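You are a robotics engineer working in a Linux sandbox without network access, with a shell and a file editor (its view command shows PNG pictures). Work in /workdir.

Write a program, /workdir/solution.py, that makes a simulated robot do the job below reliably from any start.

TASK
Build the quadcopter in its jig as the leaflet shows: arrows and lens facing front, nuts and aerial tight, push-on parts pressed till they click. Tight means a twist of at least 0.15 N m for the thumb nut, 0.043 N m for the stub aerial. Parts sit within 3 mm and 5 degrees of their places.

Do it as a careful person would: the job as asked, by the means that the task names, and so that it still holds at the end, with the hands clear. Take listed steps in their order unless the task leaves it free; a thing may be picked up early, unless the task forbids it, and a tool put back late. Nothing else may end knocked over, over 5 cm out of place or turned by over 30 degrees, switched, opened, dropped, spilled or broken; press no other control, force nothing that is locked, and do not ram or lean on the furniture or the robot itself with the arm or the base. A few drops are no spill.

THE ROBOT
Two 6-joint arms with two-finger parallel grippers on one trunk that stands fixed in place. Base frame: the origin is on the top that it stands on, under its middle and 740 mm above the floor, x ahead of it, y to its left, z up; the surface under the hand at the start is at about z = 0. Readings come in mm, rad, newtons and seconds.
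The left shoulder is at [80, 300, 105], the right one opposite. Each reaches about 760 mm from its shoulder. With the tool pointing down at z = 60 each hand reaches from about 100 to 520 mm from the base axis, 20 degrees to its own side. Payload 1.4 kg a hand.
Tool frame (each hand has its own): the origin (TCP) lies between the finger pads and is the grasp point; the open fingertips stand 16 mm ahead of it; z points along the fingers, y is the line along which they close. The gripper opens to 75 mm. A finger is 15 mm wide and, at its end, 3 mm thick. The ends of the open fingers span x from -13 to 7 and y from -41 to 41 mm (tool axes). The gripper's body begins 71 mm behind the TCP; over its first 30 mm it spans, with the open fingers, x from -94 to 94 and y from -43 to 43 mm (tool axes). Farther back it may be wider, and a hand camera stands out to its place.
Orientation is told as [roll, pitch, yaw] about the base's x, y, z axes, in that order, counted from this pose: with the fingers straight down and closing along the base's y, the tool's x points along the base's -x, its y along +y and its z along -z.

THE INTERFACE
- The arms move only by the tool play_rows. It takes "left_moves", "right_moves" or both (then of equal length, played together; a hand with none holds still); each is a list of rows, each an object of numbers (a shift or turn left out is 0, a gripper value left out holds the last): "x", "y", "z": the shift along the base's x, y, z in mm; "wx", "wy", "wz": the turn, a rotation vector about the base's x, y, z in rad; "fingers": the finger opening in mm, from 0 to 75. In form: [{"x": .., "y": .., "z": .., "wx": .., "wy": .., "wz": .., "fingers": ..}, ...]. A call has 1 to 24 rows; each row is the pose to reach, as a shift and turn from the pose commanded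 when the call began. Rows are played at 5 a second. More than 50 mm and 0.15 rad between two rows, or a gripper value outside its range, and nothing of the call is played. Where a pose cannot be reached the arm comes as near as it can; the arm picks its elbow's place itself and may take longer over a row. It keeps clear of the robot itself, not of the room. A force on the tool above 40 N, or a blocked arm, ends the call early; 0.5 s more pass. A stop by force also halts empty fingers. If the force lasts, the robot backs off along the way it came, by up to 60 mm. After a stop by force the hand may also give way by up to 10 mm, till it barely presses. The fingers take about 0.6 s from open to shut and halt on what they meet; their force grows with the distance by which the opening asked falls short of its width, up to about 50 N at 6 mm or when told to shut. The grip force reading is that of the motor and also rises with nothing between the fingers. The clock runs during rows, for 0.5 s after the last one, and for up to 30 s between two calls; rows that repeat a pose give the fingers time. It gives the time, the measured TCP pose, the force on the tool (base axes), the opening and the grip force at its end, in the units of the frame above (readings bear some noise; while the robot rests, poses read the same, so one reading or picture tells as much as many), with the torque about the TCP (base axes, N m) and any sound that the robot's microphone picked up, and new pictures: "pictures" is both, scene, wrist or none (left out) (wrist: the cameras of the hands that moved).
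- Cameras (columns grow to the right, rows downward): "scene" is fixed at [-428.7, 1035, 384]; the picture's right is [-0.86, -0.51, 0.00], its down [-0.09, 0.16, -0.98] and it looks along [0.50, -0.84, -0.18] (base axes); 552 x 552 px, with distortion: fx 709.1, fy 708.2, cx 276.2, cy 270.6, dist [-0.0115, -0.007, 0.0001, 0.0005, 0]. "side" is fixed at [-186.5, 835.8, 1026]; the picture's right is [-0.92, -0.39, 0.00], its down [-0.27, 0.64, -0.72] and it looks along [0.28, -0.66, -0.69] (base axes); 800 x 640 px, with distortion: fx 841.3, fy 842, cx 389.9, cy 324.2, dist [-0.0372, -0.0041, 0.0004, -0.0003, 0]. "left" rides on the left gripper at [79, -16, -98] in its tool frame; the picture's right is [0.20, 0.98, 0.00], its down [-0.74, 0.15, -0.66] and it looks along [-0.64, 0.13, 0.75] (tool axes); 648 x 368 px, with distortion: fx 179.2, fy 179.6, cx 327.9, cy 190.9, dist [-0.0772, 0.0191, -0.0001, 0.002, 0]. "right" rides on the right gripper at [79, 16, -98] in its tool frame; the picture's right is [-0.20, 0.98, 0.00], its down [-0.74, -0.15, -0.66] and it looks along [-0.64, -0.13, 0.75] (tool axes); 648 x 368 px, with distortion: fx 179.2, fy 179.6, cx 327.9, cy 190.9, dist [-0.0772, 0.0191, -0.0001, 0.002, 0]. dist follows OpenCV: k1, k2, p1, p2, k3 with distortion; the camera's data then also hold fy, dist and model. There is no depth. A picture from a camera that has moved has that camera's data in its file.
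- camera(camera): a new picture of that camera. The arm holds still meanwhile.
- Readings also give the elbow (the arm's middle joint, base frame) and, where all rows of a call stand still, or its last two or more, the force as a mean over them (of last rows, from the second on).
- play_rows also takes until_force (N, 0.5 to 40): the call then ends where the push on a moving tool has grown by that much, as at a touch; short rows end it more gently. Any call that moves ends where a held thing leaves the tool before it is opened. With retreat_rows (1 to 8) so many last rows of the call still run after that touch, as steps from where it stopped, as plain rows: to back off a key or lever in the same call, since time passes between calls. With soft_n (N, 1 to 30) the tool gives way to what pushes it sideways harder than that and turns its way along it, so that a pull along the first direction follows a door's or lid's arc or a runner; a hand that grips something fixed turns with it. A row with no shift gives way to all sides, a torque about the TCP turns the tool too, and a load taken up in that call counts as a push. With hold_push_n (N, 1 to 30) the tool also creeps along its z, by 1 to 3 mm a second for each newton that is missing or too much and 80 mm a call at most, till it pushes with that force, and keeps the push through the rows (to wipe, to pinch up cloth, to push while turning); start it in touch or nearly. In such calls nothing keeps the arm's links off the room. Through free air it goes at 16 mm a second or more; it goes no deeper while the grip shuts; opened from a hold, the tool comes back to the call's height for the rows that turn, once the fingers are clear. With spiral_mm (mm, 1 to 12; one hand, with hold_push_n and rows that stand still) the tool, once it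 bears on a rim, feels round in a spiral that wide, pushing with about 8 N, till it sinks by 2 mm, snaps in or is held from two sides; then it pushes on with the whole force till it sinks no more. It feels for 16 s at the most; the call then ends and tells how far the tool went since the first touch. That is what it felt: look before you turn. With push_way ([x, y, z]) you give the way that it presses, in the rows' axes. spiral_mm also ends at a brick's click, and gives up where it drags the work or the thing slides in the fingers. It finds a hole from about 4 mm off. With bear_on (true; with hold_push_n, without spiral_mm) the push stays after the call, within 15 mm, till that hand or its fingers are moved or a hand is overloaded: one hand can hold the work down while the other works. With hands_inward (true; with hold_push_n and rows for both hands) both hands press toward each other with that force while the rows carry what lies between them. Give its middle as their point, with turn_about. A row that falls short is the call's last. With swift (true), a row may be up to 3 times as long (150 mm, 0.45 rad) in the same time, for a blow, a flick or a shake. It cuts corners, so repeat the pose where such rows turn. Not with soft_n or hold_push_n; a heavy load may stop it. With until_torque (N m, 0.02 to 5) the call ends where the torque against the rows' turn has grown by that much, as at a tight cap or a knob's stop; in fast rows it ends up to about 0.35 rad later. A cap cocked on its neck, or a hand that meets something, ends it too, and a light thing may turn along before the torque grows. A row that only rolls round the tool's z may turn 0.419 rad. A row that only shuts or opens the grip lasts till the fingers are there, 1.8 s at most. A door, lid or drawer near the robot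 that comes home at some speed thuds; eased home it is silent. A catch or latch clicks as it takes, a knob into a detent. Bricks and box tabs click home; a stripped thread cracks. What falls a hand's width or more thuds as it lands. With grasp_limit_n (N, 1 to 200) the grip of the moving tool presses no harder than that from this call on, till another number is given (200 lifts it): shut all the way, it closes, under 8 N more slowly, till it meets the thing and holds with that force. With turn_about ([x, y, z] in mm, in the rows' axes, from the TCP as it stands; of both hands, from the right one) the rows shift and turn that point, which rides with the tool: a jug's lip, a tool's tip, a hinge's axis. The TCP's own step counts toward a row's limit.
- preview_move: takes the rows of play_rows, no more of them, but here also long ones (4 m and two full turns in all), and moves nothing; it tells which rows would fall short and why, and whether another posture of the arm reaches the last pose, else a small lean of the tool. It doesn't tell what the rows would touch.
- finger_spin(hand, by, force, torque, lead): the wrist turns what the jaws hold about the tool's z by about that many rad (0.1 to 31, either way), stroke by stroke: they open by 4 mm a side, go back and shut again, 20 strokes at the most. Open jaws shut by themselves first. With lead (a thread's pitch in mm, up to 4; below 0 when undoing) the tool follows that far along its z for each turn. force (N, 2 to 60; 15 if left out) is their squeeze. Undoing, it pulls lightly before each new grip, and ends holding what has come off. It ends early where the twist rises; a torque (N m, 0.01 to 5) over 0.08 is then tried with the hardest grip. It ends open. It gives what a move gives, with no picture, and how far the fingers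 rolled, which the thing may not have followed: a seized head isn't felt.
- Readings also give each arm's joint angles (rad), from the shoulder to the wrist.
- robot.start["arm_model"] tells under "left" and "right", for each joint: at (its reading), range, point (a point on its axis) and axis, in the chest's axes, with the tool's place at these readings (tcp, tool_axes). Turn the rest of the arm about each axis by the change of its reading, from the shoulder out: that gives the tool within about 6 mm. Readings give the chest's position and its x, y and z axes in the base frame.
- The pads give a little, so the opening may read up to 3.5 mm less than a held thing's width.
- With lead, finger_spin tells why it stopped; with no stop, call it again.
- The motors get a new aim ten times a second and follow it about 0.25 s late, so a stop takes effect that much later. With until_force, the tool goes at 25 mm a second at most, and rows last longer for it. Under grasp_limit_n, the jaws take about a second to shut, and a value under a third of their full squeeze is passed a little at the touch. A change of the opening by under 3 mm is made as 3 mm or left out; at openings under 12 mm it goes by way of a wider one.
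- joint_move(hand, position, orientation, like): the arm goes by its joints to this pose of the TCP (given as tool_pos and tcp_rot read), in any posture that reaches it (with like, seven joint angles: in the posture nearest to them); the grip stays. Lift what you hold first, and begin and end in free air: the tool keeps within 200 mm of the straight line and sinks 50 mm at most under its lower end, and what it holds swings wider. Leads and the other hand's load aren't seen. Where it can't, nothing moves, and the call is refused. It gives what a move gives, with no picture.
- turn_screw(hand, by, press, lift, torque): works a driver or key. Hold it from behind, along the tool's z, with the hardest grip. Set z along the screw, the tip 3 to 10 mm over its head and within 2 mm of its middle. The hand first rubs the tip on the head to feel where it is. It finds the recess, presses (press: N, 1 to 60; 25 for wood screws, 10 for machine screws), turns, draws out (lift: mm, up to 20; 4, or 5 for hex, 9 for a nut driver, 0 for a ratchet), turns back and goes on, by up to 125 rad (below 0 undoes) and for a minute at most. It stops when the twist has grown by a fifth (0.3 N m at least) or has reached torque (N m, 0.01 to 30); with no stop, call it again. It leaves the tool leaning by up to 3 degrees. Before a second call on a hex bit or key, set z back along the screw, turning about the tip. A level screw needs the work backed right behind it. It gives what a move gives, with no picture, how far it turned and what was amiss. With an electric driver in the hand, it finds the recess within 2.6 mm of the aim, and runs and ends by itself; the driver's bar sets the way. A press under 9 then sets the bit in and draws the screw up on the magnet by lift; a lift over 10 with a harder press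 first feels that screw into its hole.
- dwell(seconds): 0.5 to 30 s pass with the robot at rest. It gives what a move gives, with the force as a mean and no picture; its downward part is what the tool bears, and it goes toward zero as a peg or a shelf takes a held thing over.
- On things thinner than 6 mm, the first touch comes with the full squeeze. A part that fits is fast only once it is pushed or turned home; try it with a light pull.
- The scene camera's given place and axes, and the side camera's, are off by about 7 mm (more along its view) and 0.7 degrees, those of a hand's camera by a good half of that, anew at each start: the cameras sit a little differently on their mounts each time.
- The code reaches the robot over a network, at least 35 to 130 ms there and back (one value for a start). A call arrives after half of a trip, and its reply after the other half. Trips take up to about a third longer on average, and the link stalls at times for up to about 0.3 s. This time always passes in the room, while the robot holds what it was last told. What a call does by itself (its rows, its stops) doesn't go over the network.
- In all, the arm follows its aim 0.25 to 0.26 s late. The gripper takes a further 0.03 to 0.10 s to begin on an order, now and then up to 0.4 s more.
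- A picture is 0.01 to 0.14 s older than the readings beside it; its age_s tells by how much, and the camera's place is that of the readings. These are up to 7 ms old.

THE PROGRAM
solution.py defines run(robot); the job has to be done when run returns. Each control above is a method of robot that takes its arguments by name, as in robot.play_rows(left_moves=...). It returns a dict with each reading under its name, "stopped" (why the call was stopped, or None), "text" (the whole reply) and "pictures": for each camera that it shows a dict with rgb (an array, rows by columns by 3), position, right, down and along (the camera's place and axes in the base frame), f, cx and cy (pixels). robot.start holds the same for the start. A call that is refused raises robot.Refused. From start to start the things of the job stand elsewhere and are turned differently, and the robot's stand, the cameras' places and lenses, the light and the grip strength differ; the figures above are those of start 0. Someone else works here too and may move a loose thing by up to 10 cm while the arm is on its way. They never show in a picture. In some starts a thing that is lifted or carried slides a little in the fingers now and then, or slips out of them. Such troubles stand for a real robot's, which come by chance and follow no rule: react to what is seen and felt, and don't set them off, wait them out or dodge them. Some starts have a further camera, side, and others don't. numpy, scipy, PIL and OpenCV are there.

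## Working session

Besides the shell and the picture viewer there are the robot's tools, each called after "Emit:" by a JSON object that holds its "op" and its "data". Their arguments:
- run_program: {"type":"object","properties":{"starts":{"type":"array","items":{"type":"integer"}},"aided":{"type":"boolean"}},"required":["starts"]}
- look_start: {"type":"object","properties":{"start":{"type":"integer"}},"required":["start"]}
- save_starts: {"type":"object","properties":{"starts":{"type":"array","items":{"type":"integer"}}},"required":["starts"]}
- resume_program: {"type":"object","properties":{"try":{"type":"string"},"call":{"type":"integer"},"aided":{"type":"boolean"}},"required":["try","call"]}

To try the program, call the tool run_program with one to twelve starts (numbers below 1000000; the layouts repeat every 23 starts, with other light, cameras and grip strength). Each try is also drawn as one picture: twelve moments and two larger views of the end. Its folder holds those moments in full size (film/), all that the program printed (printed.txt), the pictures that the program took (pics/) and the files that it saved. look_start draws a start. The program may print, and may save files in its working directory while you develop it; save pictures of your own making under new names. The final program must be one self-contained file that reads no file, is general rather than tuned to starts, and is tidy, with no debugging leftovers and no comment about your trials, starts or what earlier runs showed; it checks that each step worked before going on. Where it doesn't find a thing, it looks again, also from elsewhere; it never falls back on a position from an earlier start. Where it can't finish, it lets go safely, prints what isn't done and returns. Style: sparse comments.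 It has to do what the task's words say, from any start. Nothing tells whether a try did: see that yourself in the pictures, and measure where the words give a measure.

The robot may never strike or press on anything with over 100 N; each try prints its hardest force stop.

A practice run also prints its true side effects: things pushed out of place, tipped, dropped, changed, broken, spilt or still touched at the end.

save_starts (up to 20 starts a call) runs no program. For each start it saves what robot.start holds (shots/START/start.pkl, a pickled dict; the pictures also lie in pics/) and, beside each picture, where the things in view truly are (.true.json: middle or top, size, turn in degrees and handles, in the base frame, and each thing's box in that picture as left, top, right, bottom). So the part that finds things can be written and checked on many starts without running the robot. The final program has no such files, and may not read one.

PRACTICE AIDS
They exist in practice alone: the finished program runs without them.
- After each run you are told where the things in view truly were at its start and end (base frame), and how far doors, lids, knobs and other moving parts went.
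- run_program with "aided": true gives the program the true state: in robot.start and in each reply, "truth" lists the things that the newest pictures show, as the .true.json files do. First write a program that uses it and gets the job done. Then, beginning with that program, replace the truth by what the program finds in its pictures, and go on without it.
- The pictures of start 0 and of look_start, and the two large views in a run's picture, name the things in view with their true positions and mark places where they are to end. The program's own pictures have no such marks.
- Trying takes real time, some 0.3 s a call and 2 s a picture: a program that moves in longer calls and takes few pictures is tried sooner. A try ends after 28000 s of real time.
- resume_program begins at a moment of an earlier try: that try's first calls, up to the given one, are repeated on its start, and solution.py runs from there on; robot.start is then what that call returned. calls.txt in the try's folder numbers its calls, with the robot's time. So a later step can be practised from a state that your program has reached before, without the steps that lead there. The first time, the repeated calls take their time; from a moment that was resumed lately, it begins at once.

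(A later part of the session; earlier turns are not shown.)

Emit:
{"op": "run_program", "data": {"starts": [127,128,129,130,131,132,133,134,135,136,137], "aided": true}}

```text
start 127: the program ran to its end; ended at 2241 s after 1100 calls; force stops 0; side effects: none; picture: runs/049_start127/film.png
truly, at the start (base frame, mm): motor arm middle [223.0, 209.0, 14.0], turned -90.0 degrees; motor arm middle [325.0, 213.0, 14.0], turned 153.0 degrees; motor arm middle [183.0, 367.0, 14.0], turned 58.0 degrees; motor arm middle [471.0, 177.0, 14.0], turned 99.0 degrees; power board middle [193.0, 14.0, 10.0], turned -93.0 degrees; small battery middle [480.0, 300.0, 13.0], turned 66.0 degrees; thumb nut middle [163.0, 248.0, 10.0], turned -80.0 degrees; thumb nut middle [411.0, 358.0, 10.0], turned 66.0 degrees; thumb nut middle [265.0, 374.0, 10.0], turned -68.0 degrees; thumb nut middle [347.0, 454.0, 10.0], turned -154.0 degrees; flight controller middle [496.0, -300.0, 5.0], turned -95.0 degrees; dome cover middle [176.0, -325.0, 20.0], turned 74.0 degrees; nose camera middle [631.0, 300.0, 12.0], turned -26.0 degrees; stub aerial middle [485.0, 454.0, 21.0], turned -102.0 degrees; positioning puck middle [299.0, -185.0, 12.0], turned -102.0 degrees; teal propeller middle [246.0, -125.0, 9.0], turned 19.0 degrees
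truly, at the end (base frame, mm): motor arm middle [437.0, -32.0, 44.0], turned -45.0 degrees; motor arm middle [437.0, 73.0, 44.0], turned 46.0 degrees; motor arm middle [332.0, 73.0, 44.0], turned 135.0 degrees; motor arm middle [332.0, -33.0, 44.0], turned -135.0 degrees; power board middle [385.0, 20.0, 44.0], turned -91.0 degrees; small battery middle [454.0, 20.0, 43.0], turned 90.0 degrees; thumb nut middle [351.0, -14.0, 47.0], turned 65.0 degrees; thumb nut middle [419.0, -14.0, 47.0], turned -45.0 degrees; thumb nut middle [419.0, 54.0, 47.0], turned -148.0 degrees; thumb nut middle [351.0, 54.0, 47.0], turned 102.0 degrees; flight controller middle [385.0, 20.0, 54.0], turned -91.0 degrees; dome cover middle [385.0, 20.0, 58.0], turned 19.0 degrees; nose camera middle [318.0, 21.0, 42.0], turned -90.0 degrees; stub aerial middle [384.0, -40.0, 57.0], turned -163.0 degrees; positioning puck middle [385.0, 80.0, 47.0], turned 116.0 degrees; teal propeller middle [305.0, 100.0, 60.0], turned 136.0 degrees

start 128: the program ran to its end; ended at 2037 s after 1062 calls; force stops 0; side effects: none; picture: runs/049_start128/film.png
truly, at the start (base frame, mm): motor arm middle [603.0, 293.0, 14.0], turned 54.0 degrees; motor arm middle [276.0, 121.0, 14.0], turned 49.0 degrees; motor arm middle [394.0, 123.0, 14.0], turned 81.0 degrees; motor arm middle [461.0, 88.0, 14.0], turned -76.0 degrees; power board middle [140.0, -168.0, 10.0], turned 121.0 degrees; small battery middle [462.0, 212.0, 13.0], turned 169.0 degrees; thumb nut middle [224.0, 265.0, 10.0], turned 133.0 degrees; thumb nut middle [274.0, 365.0, 10.0], turned -92.0 degrees; thumb nut middle [243.0, 213.0, 10.0], turned -58.0 degrees; thumb nut middle [362.0, 363.0, 10.0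], turned -84.0 degrees; flight controller middle [220.0, -525.0, 5.0], turned 122.0 degrees; dome cover middle [284.0, -246.0, 20.0], turned 101.0 degrees; nose camera middle [502.0, 290.0, 12.0], turned 174.0 degrees; stub aerial middle [365.0, 267.0, 21.0], turned -105.0 degrees; positioning puck middle [271.0, -334.0, 12.0], turned 118.0 degrees; teal propeller middle [442.0, -236.0, 9.0], turned 146.0 degrees
truly, at the end (base frame, mm): motor arm middle [332.0, -133.0, 44.0], turned -135.0 degrees; motor arm middle [438.0, -28.0, 44.0], turned 46.0 degrees; motor arm middle [333.0, -27.0, 44.0], turned 134.0 degrees; motor arm middle [437.0, -133.0, 44.0], turned -45.0 degrees; power board middle [385.0, -80.0, 44.0], turned -91.0 degrees; small battery middle [454.0, -80.0, 43.0], turned -90.0 degrees; thumb nut middle [351.0, -46.0, 47.0], turned 12.0 degrees; thumb nut middle [419.0, -114.0, 47.0], turned 128.0 degrees; thumb nut middle [351.0, -114.0, 47.0], turned 145.0 degrees; thumb nut middle [419.0, -46.0, 47.0], turned -166.0 degrees; flight controller middle [385.0, -80.0, 54.0], turned -91.0 degrees; dome cover middle [385.0, -80.0, 58.0], turned -154.0 degrees; nose camera middle [319.0, -80.0, 42.0], turned -90.0 degrees; stub aerial middle [385.0, -140.0, 57.0], turned 150.0 degrees; positioning puck middle [385.0, -20.0, 47.0], turned 104.0 degrees; teal propeller middle [465.0, -160.0, 60.0], turned 135.0 degrees

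start 129: the program ran to its end; ended at 2197 s after 1110 calls; force stops 0; side effects: none; picture: runs/049_start129/film.png
truly, at the start (base frame, mm): motor arm middle [266.0, 214.0, 14.0], turned -142.0 degrees; motor arm middle [365.0, 202.0, 14.0], turned 78.0 degrees; motor arm middle [117.0, 163.0, 14.0], turned -76.0 degrees; motor arm middle [617.0, 355.0, 14.0], turned -131.0 degrees; power board middle [567.0, -397.0, 10.0], turned -36.0 degrees; small battery middle [395.0, 351.0, 13.0], turned 36.0 degrees; thumb nut middle [311.0, 308.0, 10.0], turned -113.0 degrees; thumb nut middle [274.0, 447.0, 10.0], turned -84.0 degrees; thumb nut middle [253.0, 386.0, 10.0], turned -92.0 degrees; thumb nut middle [208.0, 383.0, 10.0], turned -72.0 degrees; flight controller middle [314.0, -267.0, 5.0], turned 147.0 degrees; dome cover middle [244.0, -400.0, 20.0], turned -29.0 degrees; nose camera middle [416.0, 157.0, 12.0], turned -8.0 degrees; stub aerial middle [518.0, 362.0, 21.0], turned -69.0 degrees; positioning puck middle [328.0, -173.0, 12.0], turned -174.0 degrees; teal propeller middle [411.0, -244.0, 9.0], turned 164.0 degrees
truly, at the end (base frame, mm): motor arm middle [437.0, 72.0, 44.0], turned 44.0 degrees; motor arm middle [437.0, -34.0, 44.0], turned -46.0 degrees; motor arm middle [331.0, 72.0, 44.0], turned 136.0 degrees; motor arm middle [332.0, -33.0, 44.0], turned -134.0 degrees; power board middle [385.0, 19.0, 44.0], turned -90.0 degrees; small battery middle [453.0, 19.0, 43.0], turned 90.0 degrees; thumb nut middle [419.0, 54.0, 47.0], turned -174.0 degrees; thumb nut middle [419.0, -14.0, 47.0], turned 90.0 degrees; thumb nut middle [351.0, -14.0, 47.0], turned 120.0 degrees; thumb nut middle [351.0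, 54.0, 47.0], turned -52.0 degrees; flight controller middle [385.0, 19.0, 54.0], turned -91.0 degrees; dome cover middle [385.0, 19.0, 58.0], turned -16.0 degrees; nose camera middle [318.0, 20.0, 42.0], turned -89.0 degrees; stub aerial middle [385.0, -40.0, 57.0], turned -129.0 degrees; positioning puck middle [385.0, 80.0, 47.0], turned 101.0 degrees; teal propeller middle [304.0, 99.0, 60.0], turned 136.0 degrees

start 130: the program ran to its end; ended at 2106 s after 1046 calls; force stops 0; side effects: none; picture: runs/049_start130/film.png
truly, at the start (base frame, mm): motor arm middle [139.0, 176.0, 14.0], turned -82.0 degrees; motor arm middle [447.0, 211.0, 14.0], turned -93.0 degrees; motor arm middle [118.0, 418.0, 14.0], turned -29.0 degrees; motor arm middle [568.0, 310.0, 14.0], turned 137.0 degrees; power board middle [485.0, -305.0, 10.0], turned 174.0 degrees; small battery middle [482.0, 383.0, 13.0], turned -76.0 degrees; thumb nut middle [295.0, 275.0, 10.0], turned -42.0 degrees; thumb nut middle [283.0, 424.0, 10.0], turned -6.0 degrees; thumb nut middle [369.0, 223.0, 10.0], turned 144.0 degrees; thumb nut middle [200.0, 383.0, 10.0], turned -77.0 degrees; flight controller middle [257.0, -173.0, 5.0], turned 133.0 degrees; dome cover middle [127.0, -156.0, 20.0], turned 106.0 degrees; nose camera middle [559.0, 446.0, 12.0], turned -20.0 degrees; stub aerial middle [380.0, 444.0, 21.0], turned -60.0 degrees; positioning puck middle [407.0, -101.0, 12.0], turned -167.0 degrees; teal propeller middle [181.0, 19.0, 9.0], turned -118.0 degrees
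truly, at the end (base frame, mm): motor arm middle [331.0, -32.0, 44.0], turned -135.0 degrees; motor arm middle [438.0, 72.0, 44.0], turned 46.0 degrees; motor arm middle [437.0, -34.0, 44.0], turned -46.0 degrees; motor arm middle [333.0, 73.0, 44.0], turned 135.0 degrees; power board middle [385.0, 21.0, 44.0], turned -91.0 degrees; small battery middle [453.0, 20.0, 43.0], turned -90.0 degrees; thumb nut middle [351.0, -14.0, 47.0], turned -156.0 degrees; thumb nut middle [419.0, 54.0, 47.0], turned -87.0 degrees; thumb nut middle [419.0, -14.0, 47.0], turned 72.0 degrees; thumb nut middle [351.0, 54.0, 47.0], turned 132.0 degrees; flight controller middle [385.0, 21.0, 54.0], turned -91.0 degrees; dome cover middle [385.0, 21.0, 58.0], turned 106.0 degrees; nose camera middle [318.0, 21.0, 42.0], turned -90.0 degrees; stub aerial middle [384.0, -40.0, 57.0], turned -135.0 degrees; positioning puck middle [385.0, 80.0, 47.0], turned 45.0 degrees; teal propeller middle [306.0, 101.0, 60.0], turned -45.0 degrees

start 131: the program ran to its end; ended at 2007 s after 1028 calls; force stops 0; side effects: none; picture: runs/049_start131/film.png
truly, at the start (base frame, mm): motor arm middle [184.0, 88.0, 14.0], turned 151.0 degrees; motor arm middle [380.0, 316.0, 14.0], turned -174.0 degrees; motor arm middle [212.0, 322.0, 14.0], turned 110.0 degrees; motor arm middle [445.0, 236.0, 14.0], turned 128.0 degrees; power board middle [215.0, -20.0, 10.0], turned 72.0 degrees; small battery middle [454.0, 486.0, 13.0], turned -174.0 degrees; thumb nut middle [271.0, 321.0, 10.0], turned -101.0 degrees; thumb nut middle [180.0, 427.0, 10.0], turned -90.0 degrees; thumb nut middle [385.0, 411.0, 10.0], turned -84.0 degrees; thumb nut middle [284.0, 511.0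, 10.0], turned -83.0 degrees; flight controller middle [472.0, -248.0, 5.0], turned -124.0 degrees; dome cover middle [224.0, -339.0, 20.0], turned -81.0 degrees; nose camera middle [177.0, 478.0, 12.0], turned -139.0 degrees; stub aerial middle [493.0, 390.0, 7.0], turned 157.0 degrees; positioning puck middle [345.0, -222.0, 12.0], turned 100.0 degrees; teal propeller middle [472.0, -389.0, 9.0], turned -27.0 degrees
truly, at the end (base frame, mm): motor arm middle [437.0, 123.0, 44.0], turned 46.0 degrees; motor arm middle [332.0, 17.0, 44.0], turned -134.0 degrees; motor arm middle [437.0, 17.0, 44.0], turned -46.0 degrees; motor arm middle [332.0, 123.0, 44.0], turned 135.0 degrees; power board middle [384.0, 70.0, 44.0], turned -91.0 degrees; small battery middle [453.0, 70.0, 43.0], turned -91.0 degrees; thumb nut middle [351.0, 104.0, 47.0], turned -86.0 degrees; thumb nut middle [419.0, 104.0, 47.0], turned -140.0 degrees; thumb nut middle [419.0, 36.0, 47.0], turned 180.0 degrees; thumb nut middle [351.0, 36.0, 47.0], turned -28.0 degrees; flight controller middle [384.0, 70.0, 54.0], turned -91.0 degrees; dome cover middle [384.0, 70.0, 58.0], turned 83.0 degrees; nose camera middle [318.0, 71.0, 42.0], turned -90.0 degrees; stub aerial middle [384.0, 10.0, 57.0], turned 82.0 degrees; positioning puck middle [385.0, 130.0, 47.0], turned -24.0 degrees; teal propeller middle [305.0, 150.0, 60.0], turned -45.0 degrees

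start 132: the program ran to its end; ended at 2077 s after 1086 calls; force stops 0; side effects: none; picture: runs/049_start132/film.png
truly, at the start (base frame, mm): motor arm middle [124.0, -42.0, 14.0], turned -61.0 degrees; motor arm middle [404.0, 135.0, 14.0], turned 127.0 degrees; motor arm middle [218.0, -133.0, 14.0], turned 62.0 degrees; motor arm middle [231.0, 30.0, 14.0], turned 27.0 degrees; power board middle [305.0, -260.0, 10.0], turned -168.0 degrees; small battery middle [117.0, 148.0, 13.0], turned -129.0 degrees; thumb nut middle [372.0, 217.0, 10.0], turned -118.0 degrees; thumb nut middle [273.0, 272.0, 10.0], turned 47.0 degrees; thumb nut middle [248.0, 326.0, 10.0], turned -106.0 degrees; flight controller middle [573.0, -379.0, 5.0], turned 161.0 degrees; dome cover middle [271.0, -499.0, 20.0], turned -167.0 degrees; nose camera middle [272.0, 125.0, 12.0], turned -31.0 degrees; stub aerial middle [459.0, 282.0, 21.0], turned -58.0 degrees; positioning puck middle [451.0, -417.0, 12.0], turned 42.0 degrees; teal propeller middle [319.0, -398.0, 9.0], turned 51.0 degrees; orange propeller middle [448.0, -220.0, 9.0], turned 158.0 degrees
truly, at the end (base frame, mm): motor arm middle [332.0, -133.0, 44.0], turned -134.0 degrees; motor arm middle [332.0, -27.0, 44.0], turned 135.0 degrees; motor arm middle [437.0, -27.0, 44.0], turned 45.0 degrees; motor arm middle [437.0, -133.0, 44.0], turned -44.0 degrees; power board middle [384.0, -80.0, 44.0], turned -91.0 degrees; small battery middle [454.0, -81.0, 43.0], turned 90.0 degrees; thumb nut middle [419.0, -46.0, 47.0], turned -172.0 degrees; thumb nut middle [419.0, -114.0, 47.0], turned -27.0 degrees; thumb nut middle [351.0, -114.0, 47.0], turned -68.0 degrees; thumb nut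 middle [351.0, -46.0, 47.0], turned 174.0 degrees; flight controller middle [384.0, -80.0, 54.0], turned -91.0 degrees; dome cover middle [384.0, -80.0, 58.0], turned -33.0 degrees; nose camera middle [319.0, -80.0, 42.0], turned -90.0 degrees; stub aerial middle [384.0, -140.0, 57.0], turned 30.0 degrees; positioning puck middle [386.0, -20.0, 47.0], turned 103.0 degrees; teal propeller middle [465.0, -160.0, 60.0], turned -44.0 degrees

start 133: the program ran to its end; ended at 2306 s after 1132 calls; force stops 0; side effects: none; picture: runs/049_start133/film.png
truly, at the start (base frame, mm): motor arm middle [416.0, 99.0, 14.0], turned -90.0 degrees; motor arm middle [193.0, 158.0, 14.0], turned -149.0 degrees; motor arm middle [185.0, -60.0, 14.0], turned 125.0 degrees; motor arm middle [354.0, 166.0, 14.0], turned 87.0 degrees; power board middle [652.0, -407.0, 10.0], turned -121.0 degrees; small battery middle [436.0, 230.0, 13.0], turned 121.0 degrees; thumb nut middle [279.0, 164.0, 10.0], turned -126.0 degrees; thumb nut middle [214.0, 227.0, 10.0], turned -62.0 degrees; thumb nut middle [441.0, 305.0, 10.0], turned -109.0 degrees; thumb nut middle [292.0, 308.0, 10.0], turned -113.0 degrees; flight controller middle [283.0, -425.0, 5.0], turned 176.0 degrees; dome cover middle [155.0, -398.0, 20.0], turned 43.0 degrees; nose camera middle [527.0, 324.0, 12.0], turned 79.0 degrees; stub aerial middle [297.0, 253.0, 7.0], turned -30.0 degrees; positioning puck middle [367.0, -201.0, 11.0], turned -64.0 degrees; teal propeller middle [364.0, -461.0, 9.0], turned 75.0 degrees
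truly, at the end (base frame, mm): motor arm middle [333.0, -26.0, 44.0], turned 135.0 degrees; motor arm middle [332.0, -132.0, 44.0], turned -135.0 degrees; motor arm middle [437.0, -27.0, 44.0], turned 46.0 degrees; motor arm middle [437.0, -134.0, 44.0], turned -46.0 degrees; power board middle [384.0, -80.0, 44.0], turned -91.0 degrees; small battery middle [454.0, -81.0, 43.0], turned 90.0 degrees; thumb nut middle [419.0, -46.0, 47.0], turned -114.0 degrees; thumb nut middle [419.0, -114.0, 47.0], turned -142.0 degrees; thumb nut middle [351.0, -114.0, 47.0], turned 135.0 degrees; thumb nut middle [351.0, -46.0, 47.0], turned 148.0 degrees; flight controller middle [384.0, -80.0, 54.0], turned -91.0 degrees; dome cover middle [384.0, -80.0, 58.0], turned -153.0 degrees; nose camera middle [318.0, -79.0, 42.0], turned -91.0 degrees; stub aerial middle [384.0, -140.0, 57.0], turned 29.0 degrees; positioning puck middle [385.0, -20.0, 47.0], turned 48.0 degrees; teal propeller middle [464.0, -161.0, 60.0], turned -45.0 degrees

start 134: the program ran to its end; ended at 1980 s after 978 calls; force stops 0; side effects: none; picture: runs/049_start134/film.png
truly, at the start (base frame, mm): motor arm middle [270.0, 179.0, 14.0], turned -165.0 degrees; motor arm middle [401.0, 233.0, 14.0], turned 4.0 degrees; motor arm middle [165.0, 276.0, 14.0], turned -123.0 degrees; motor arm middle [123.0, 427.0, 14.0], turned 66.0 degrees; power board middle [140.0, 130.0, 10.0], turned -101.0 degrees; small battery middle [363.0, 333.0, 13.0], turned -165.0 degrees; thumb nut middle [217.0, 358.0, 10.0], turned -111.0 degrees; thumb nut middle [209.0, 420.0, 10.0], turned 31.0 degrees; thumb nut middle [256.0, 307.0, 10.0], turned -176.0 degrees; thumb nut middle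 [295.0, 385.0, 10.0], turned -101.0 degrees; flight controller middle [495.0, -459.0, 5.0], turned 15.0 degrees; dome cover middle [185.0, -162.0, 20.0], turned 126.0 degrees; nose camera middle [298.0, 449.0, 12.0], turned 25.0 degrees; stub aerial middle [449.0, 421.0, 21.0], turned -111.0 degrees; positioning puck middle [384.0, -308.0, 12.0], turned -81.0 degrees; teal propeller middle [196.0, -366.0, 9.0], turned 10.0 degrees
truly, at the end (base frame, mm): motor arm middle [389.0, 73.0, 44.0], turned 45.0 degrees; motor arm middle [387.0, -33.0, 44.0], turned -46.0 degrees; motor arm middle [282.0, -33.0, 44.0], turned -134.0 degrees; motor arm middle [283.0, 73.0, 44.0], turned 135.0 degrees; power board middle [335.0, 20.0, 44.0], turned -91.0 degrees; small battery middle [404.0, 20.0, 43.0], turned 90.0 degrees; thumb nut middle [301.0, 54.0, 47.0], turned 180.0 degrees; thumb nut middle [301.0, -14.0, 47.0], turned -178.0 degrees; thumb nut middle [369.0, 54.0, 47.0], turned -156.0 degrees; thumb nut middle [369.0, -14.0, 47.0], turned 164.0 degrees; flight controller middle [335.0, 20.0, 54.0], turned -91.0 degrees; dome cover middle [335.0, 20.0, 58.0], turned -143.0 degrees; nose camera middle [269.0, 21.0, 42.0], turned -91.0 degrees; stub aerial middle [334.0, -40.0, 57.0], turned -171.0 degrees; positioning puck middle [336.0, 80.0, 47.0], turned -30.0 degrees; teal propeller middle [414.0, -61.0, 60.0], turned 136.0 degrees

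start 135: the program ran to its end; ended at 2146 s after 1108 calls; force stops 0; side effects: none; picture: runs/049_start135/film.png
truly, at the start (base frame, mm): motor arm middle [236.0, -70.0, 14.0], turned -79.0 degrees; motor arm middle [471.0, 178.0, 14.0], turned 4.0 degrees; motor arm middle [141.0, 218.0, 14.0], turned -111.0 degrees; motor arm middle [356.0, 86.0, 14.0], turned 170.0 degrees; power board middle [100.0, -61.0, 10.0], turned -90.0 degrees; small battery middle [638.0, 203.0, 13.0], turned 12.0 degrees; thumb nut middle [321.0, 162.0, 10.0], turned -82.0 degrees; thumb nut middle [278.0, 311.0, 10.0], turned -3.0 degrees; thumb nut middle [250.0, 144.0, 10.0], turned -76.0 degrees; thumb nut middle [316.0, 238.0, 10.0], turned 149.0 degrees; flight controller middle [313.0, -216.0, 5.0], turned -74.0 degrees; dome cover middle [245.0, -461.0, 20.0], turned -68.0 degrees; nose camera middle [253.0, 95.0, 12.0], turned -154.0 degrees; stub aerial middle [377.0, 302.0, 21.0], turned -60.0 degrees; positioning puck middle [393.0, -456.0, 12.0], turned -105.0 degrees; teal propeller middle [398.0, -258.0, 9.0], turned 93.0 degrees
truly, at the end (base frame, mm): motor arm middle [437.0, -133.0, 44.0], turned -45.0 degrees; motor arm middle [333.0, -27.0, 44.0], turned 134.0 degrees; motor arm middle [437.0, -27.0, 44.0], turned 46.0 degrees; motor arm middle [332.0, -133.0, 44.0], turned -135.0 degrees; power board middle [384.0, -79.0, 44.0], turned -91.0 degrees; small battery middle [453.0, -80.0, 43.0], turned -91.0 degrees; thumb nut middle [419.0, -46.0, 47.0], turned -119.0 degrees; thumb nut middle [351.0, -46.0, 47.0], turned -106.0 degrees; thumb nut middle [419.0, -114.0, 47.0], turned -156.0 degrees; thumb nut middle [351.0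, -114.0, 47.0], turned 68.0 degrees; flight controller middle [384.0, -79.0, 54.0], turned -91.0 degrees; dome cover middle [384.0, -79.0, 58.0], turned -27.0 degrees; nose camera middle [319.0, -79.0, 42.0], turned -90.0 degrees; stub aerial middle [384.0, -140.0, 57.0], turned 15.0 degrees; positioning puck middle [386.0, -20.0, 47.0], turned 111.0 degrees; teal propeller middle [306.0, 1.0, 60.0], turned 135.0 degrees

start 136: the program ran to its end; ended at 2074 s after 997 calls; force stops 0; side effects: none; picture: runs/049_start136/film.png
truly, at the start (base frame, mm): motor arm middle [165.0, 10.0, 14.0], turned 86.0 degrees; motor arm middle [254.0, 304.0, 14.0], turned -169.0 degrees; motor arm middle [406.0, 305.0, 14.0], turned -99.0 degrees; motor arm middle [556.0, 380.0, 14.0], turned -24.0 degrees; power board middle [235.0, -196.0, 10.0], turned -56.0 degrees; small battery middle [322.0, 169.0, 13.0], turned -72.0 degrees; thumb nut middle [275.0, 247.0, 10.0], turned -92.0 degrees; thumb nut middle [211.0, 424.0, 10.0], turned -98.0 degrees; thumb nut middle [196.0, 359.0, 10.0], turned -80.0 degrees; thumb nut middle [245.0, 362.0, 10.0], turned -63.0 degrees; flight controller middle [246.0, -36.0, 5.0], turned -157.0 degrees; dome cover middle [318.0, -402.0, 20.0], turned -122.0 degrees; nose camera middle [347.0, 267.0, 12.0], turned -71.0 degrees; stub aerial middle [356.0, 425.0, 21.0], turned -104.0 degrees; positioning puck middle [348.0, -300.0, 12.0], turned -95.0 degrees; teal propeller middle [421.0, -220.0, 9.0], turned 159.0 degrees
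truly, at the end (base frame, mm): motor arm middle [332.0, -32.0, 44.0], turned -136.0 degrees; motor arm middle [438.0, 73.0, 44.0], turned 45.0 degrees; motor arm middle [437.0, -34.0, 44.0], turned -46.0 degrees; motor arm middle [332.0, 74.0, 44.0], turned 135.0 degrees; power board middle [385.0, 20.0, 44.0], turned -91.0 degrees; small battery middle [454.0, 19.0, 43.0], turned -91.0 degrees; thumb nut middle [419.0, 54.0, 47.0], turned -142.0 degrees; thumb nut middle [351.0, -14.0, 47.0], turned 59.0 degrees; thumb nut middle [351.0, 54.0, 47.0], turned 78.0 degrees; thumb nut middle [419.0, -14.0, 47.0], turned 122.0 degrees; flight controller middle [385.0, 20.0, 54.0], turned -91.0 degrees; dome cover middle [385.0, 20.0, 58.0], turned -19.0 degrees; nose camera middle [318.0, 21.0, 42.0], turned -91.0 degrees; stub aerial middle [384.0, -40.0, 57.0], turned -179.0 degrees; positioning puck middle [386.0, 80.0, 47.0], turned 175.0 degrees; teal propeller middle [464.0, -61.0, 60.0], turned -45.0 degrees

start 137: the program ran to its end; ended at 2269 s after 1180 calls; force stops 0; side effects: none; picture: runs/049_start137/film.png
truly, at the start (base frame, mm): motor arm middle [270.0, 77.0, 14.0], turned 69.0 degrees; motor arm middle [491.0, 218.0, 14.0], turned 139.0 degrees; motor arm middle [95.0, 59.0, 14.0], turned -2.0 degrees; motor arm middle [190.0, 205.0, 14.0], turned 75.0 degrees; power board middle [148.0, -60.0, 10.0], turned -48.0 degrees; small battery middle [371.0, 140.0, 13.0], turned 7.0 degrees; thumb nut middle [260.0, 269.0, 10.0], turned -72.0 degrees; thumb nut middle [285.0, 349.0, 10.0], turned -8.0 degrees; thumb nut middle [284.0, 201.0, 10.0], turned -83.0 degrees; thumb nut middle [337.0, 242.0, 10.0], turned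 -128.0 degrees; flight controller middle [170.0, -431.0, 5.0], turned -90.0 degrees; dome cover middle [268.0, -278.0, 20.0], turned -97.0 degrees; nose camera middle [430.0, 336.0, 12.0], turned -172.0 degrees; stub aerial middle [408.0, 235.0, 21.0], turned -106.0 degrees; positioning puck middle [399.0, -251.0, 12.0], turned 126.0 degrees; teal propeller middle [130.0, -474.0, 9.0], turned 7.0 degrees
truly, at the end (base frame, mm): motor arm middle [437.0, -27.0, 44.0], turned 46.0 degrees; motor arm middle [332.0, -26.0, 44.0], turned 135.0 degrees; motor arm middle [332.0, -133.0, 44.0], turned -136.0 degrees; motor arm middle [437.0, -134.0, 44.0], turned -46.0 degrees; power board middle [384.0, -80.0, 44.0], turned -91.0 degrees; small battery middle [453.0, -81.0, 43.0], turned -90.0 degrees; thumb nut middle [351.0, -114.0, 47.0], turned 40.0 degrees; thumb nut middle [351.0, -46.0, 47.0], turned 158.0 degrees; thumb nut middle [419.0, -114.0, 47.0], turned 154.0 degrees; thumb nut middle [419.0, -46.0, 47.0], turned 154.0 degrees; flight controller middle [384.0, -80.0, 54.0], turned -91.0 degrees; dome cover middle [384.0, -80.0, 58.0], turned -12.0 degrees; nose camera middle [318.0, -80.0, 42.0], turned -90.0 degrees; stub aerial middle [384.0, -140.0, 57.0], turned -18.0 degrees; positioning puck middle [385.0, -20.0, 47.0], turned -162.0 degrees; teal propeller middle [305.0, 1.0, 60.0], turned -45.0 degrees
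```

```bash
cd /workdir; cat /tmp/s.sh; /tmp/s.sh 049 | head -150; ls; wc -l src/*.py; cat dev/mk.sh
```

```text
#!/bin/bash
for f in /workdir/runs/$1_*/log.txt; do echo "--- $(basename $(dirname $f)) $(grep -c '^== ' $f) legs"; grep '^\(Trying\|While\|!!!!\|ALL\|END\|missing\|clearing\|CLICK\|sol\.\|[A-Za-z]*Error\|Stopping\|Not done\|The quad\)' $f | cut -c1-130 | uniq -c | head -${N:-14}; done
--- 049_start127 25 legs
      1 missing []
      1 ALL DONE []
      1 END t 2241 cpu 204 rss 297
--- 049_start128 26 legs
      1 missing []
      1 Trying again: something has been moved.
      1 ALL DONE []
      1 END t 2037 cpu 170 rss 268
--- 049_start129 26 legs
      1 missing []
      1 Trying again: the thumb nut has slid in the fingers.
      1 ALL DONE []
      1 END t 2197 cpu 179 rss 262
--- 049_start130 25 legs
      1 missing []
      1 Trying again: something has been moved.
      1 Trying again: the nose camera has slid in the fingers.
      1 ALL DONE []
      1 END t 2106 cpu 174 rss 273
--- 049_start131 25 legs
      1 missing []
      1 Trying again: the thumb nut is not where it was.
      1 ALL DONE []
      1 END t 2007 cpu 181 rss 276
--- 049_start132 26 legs
      1 missing []
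      1 Trying again: the dome cover has slid in the fingers.
      1 ALL DONE []
      1 END t 2077 cpu 169 rss 273
--- 049_start133 28 legs
      1 missing []
      1 ALL DONE []
      1 END t 2306 cpu 190 rss 268
--- 049_start134 23 legs
      1 missing []
      1 Trying again: the thumb nut is not where it was.
      1 ALL DONE []
      1 END t 1980 cpu 159 rss 277
--- 049_start135 26 legs
      1 missing []
      1 Trying again: the nose camera lies in another way than it seemed.
      1 ALL DONE []
      1 END t 2146 cpu 182 rss 273
--- 049_start136 24 legs
      1 missing []
      1 Trying again: something has been moved.
      1 ALL DONE []
      1 END t 2074 cpu 167 rss 275
--- 049_start137 26 legs
      1 missing []
      1 Trying again: something has been moved.
      1 ALL DONE []
      1 END t 2269 cpu 196 rss 274
__pycache__
dev
pics
runs
shots
solution.py
src
src_034
start0
    87 src/a_geom.py
   365 src/b_vision.py
   148 src/c_models.py
   167 src/d_kin.py
   105 src/e_room.py
   290 src/f_find.py
   175 src/g_hand.py
   429 src/h_cell.py
   267 src/i_plan.py
    20 src/j_goals.py
   143 src/k_handle.py
   316 src/l_fit.py
   173 src/m_job.py
    14 src/z_run.py
  2699 total
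#!/bin/bash
cd /workdir; cat src/[a-y]_*.py dev/common.py "$@" > solution.py; python -m py_compile solution.py
```

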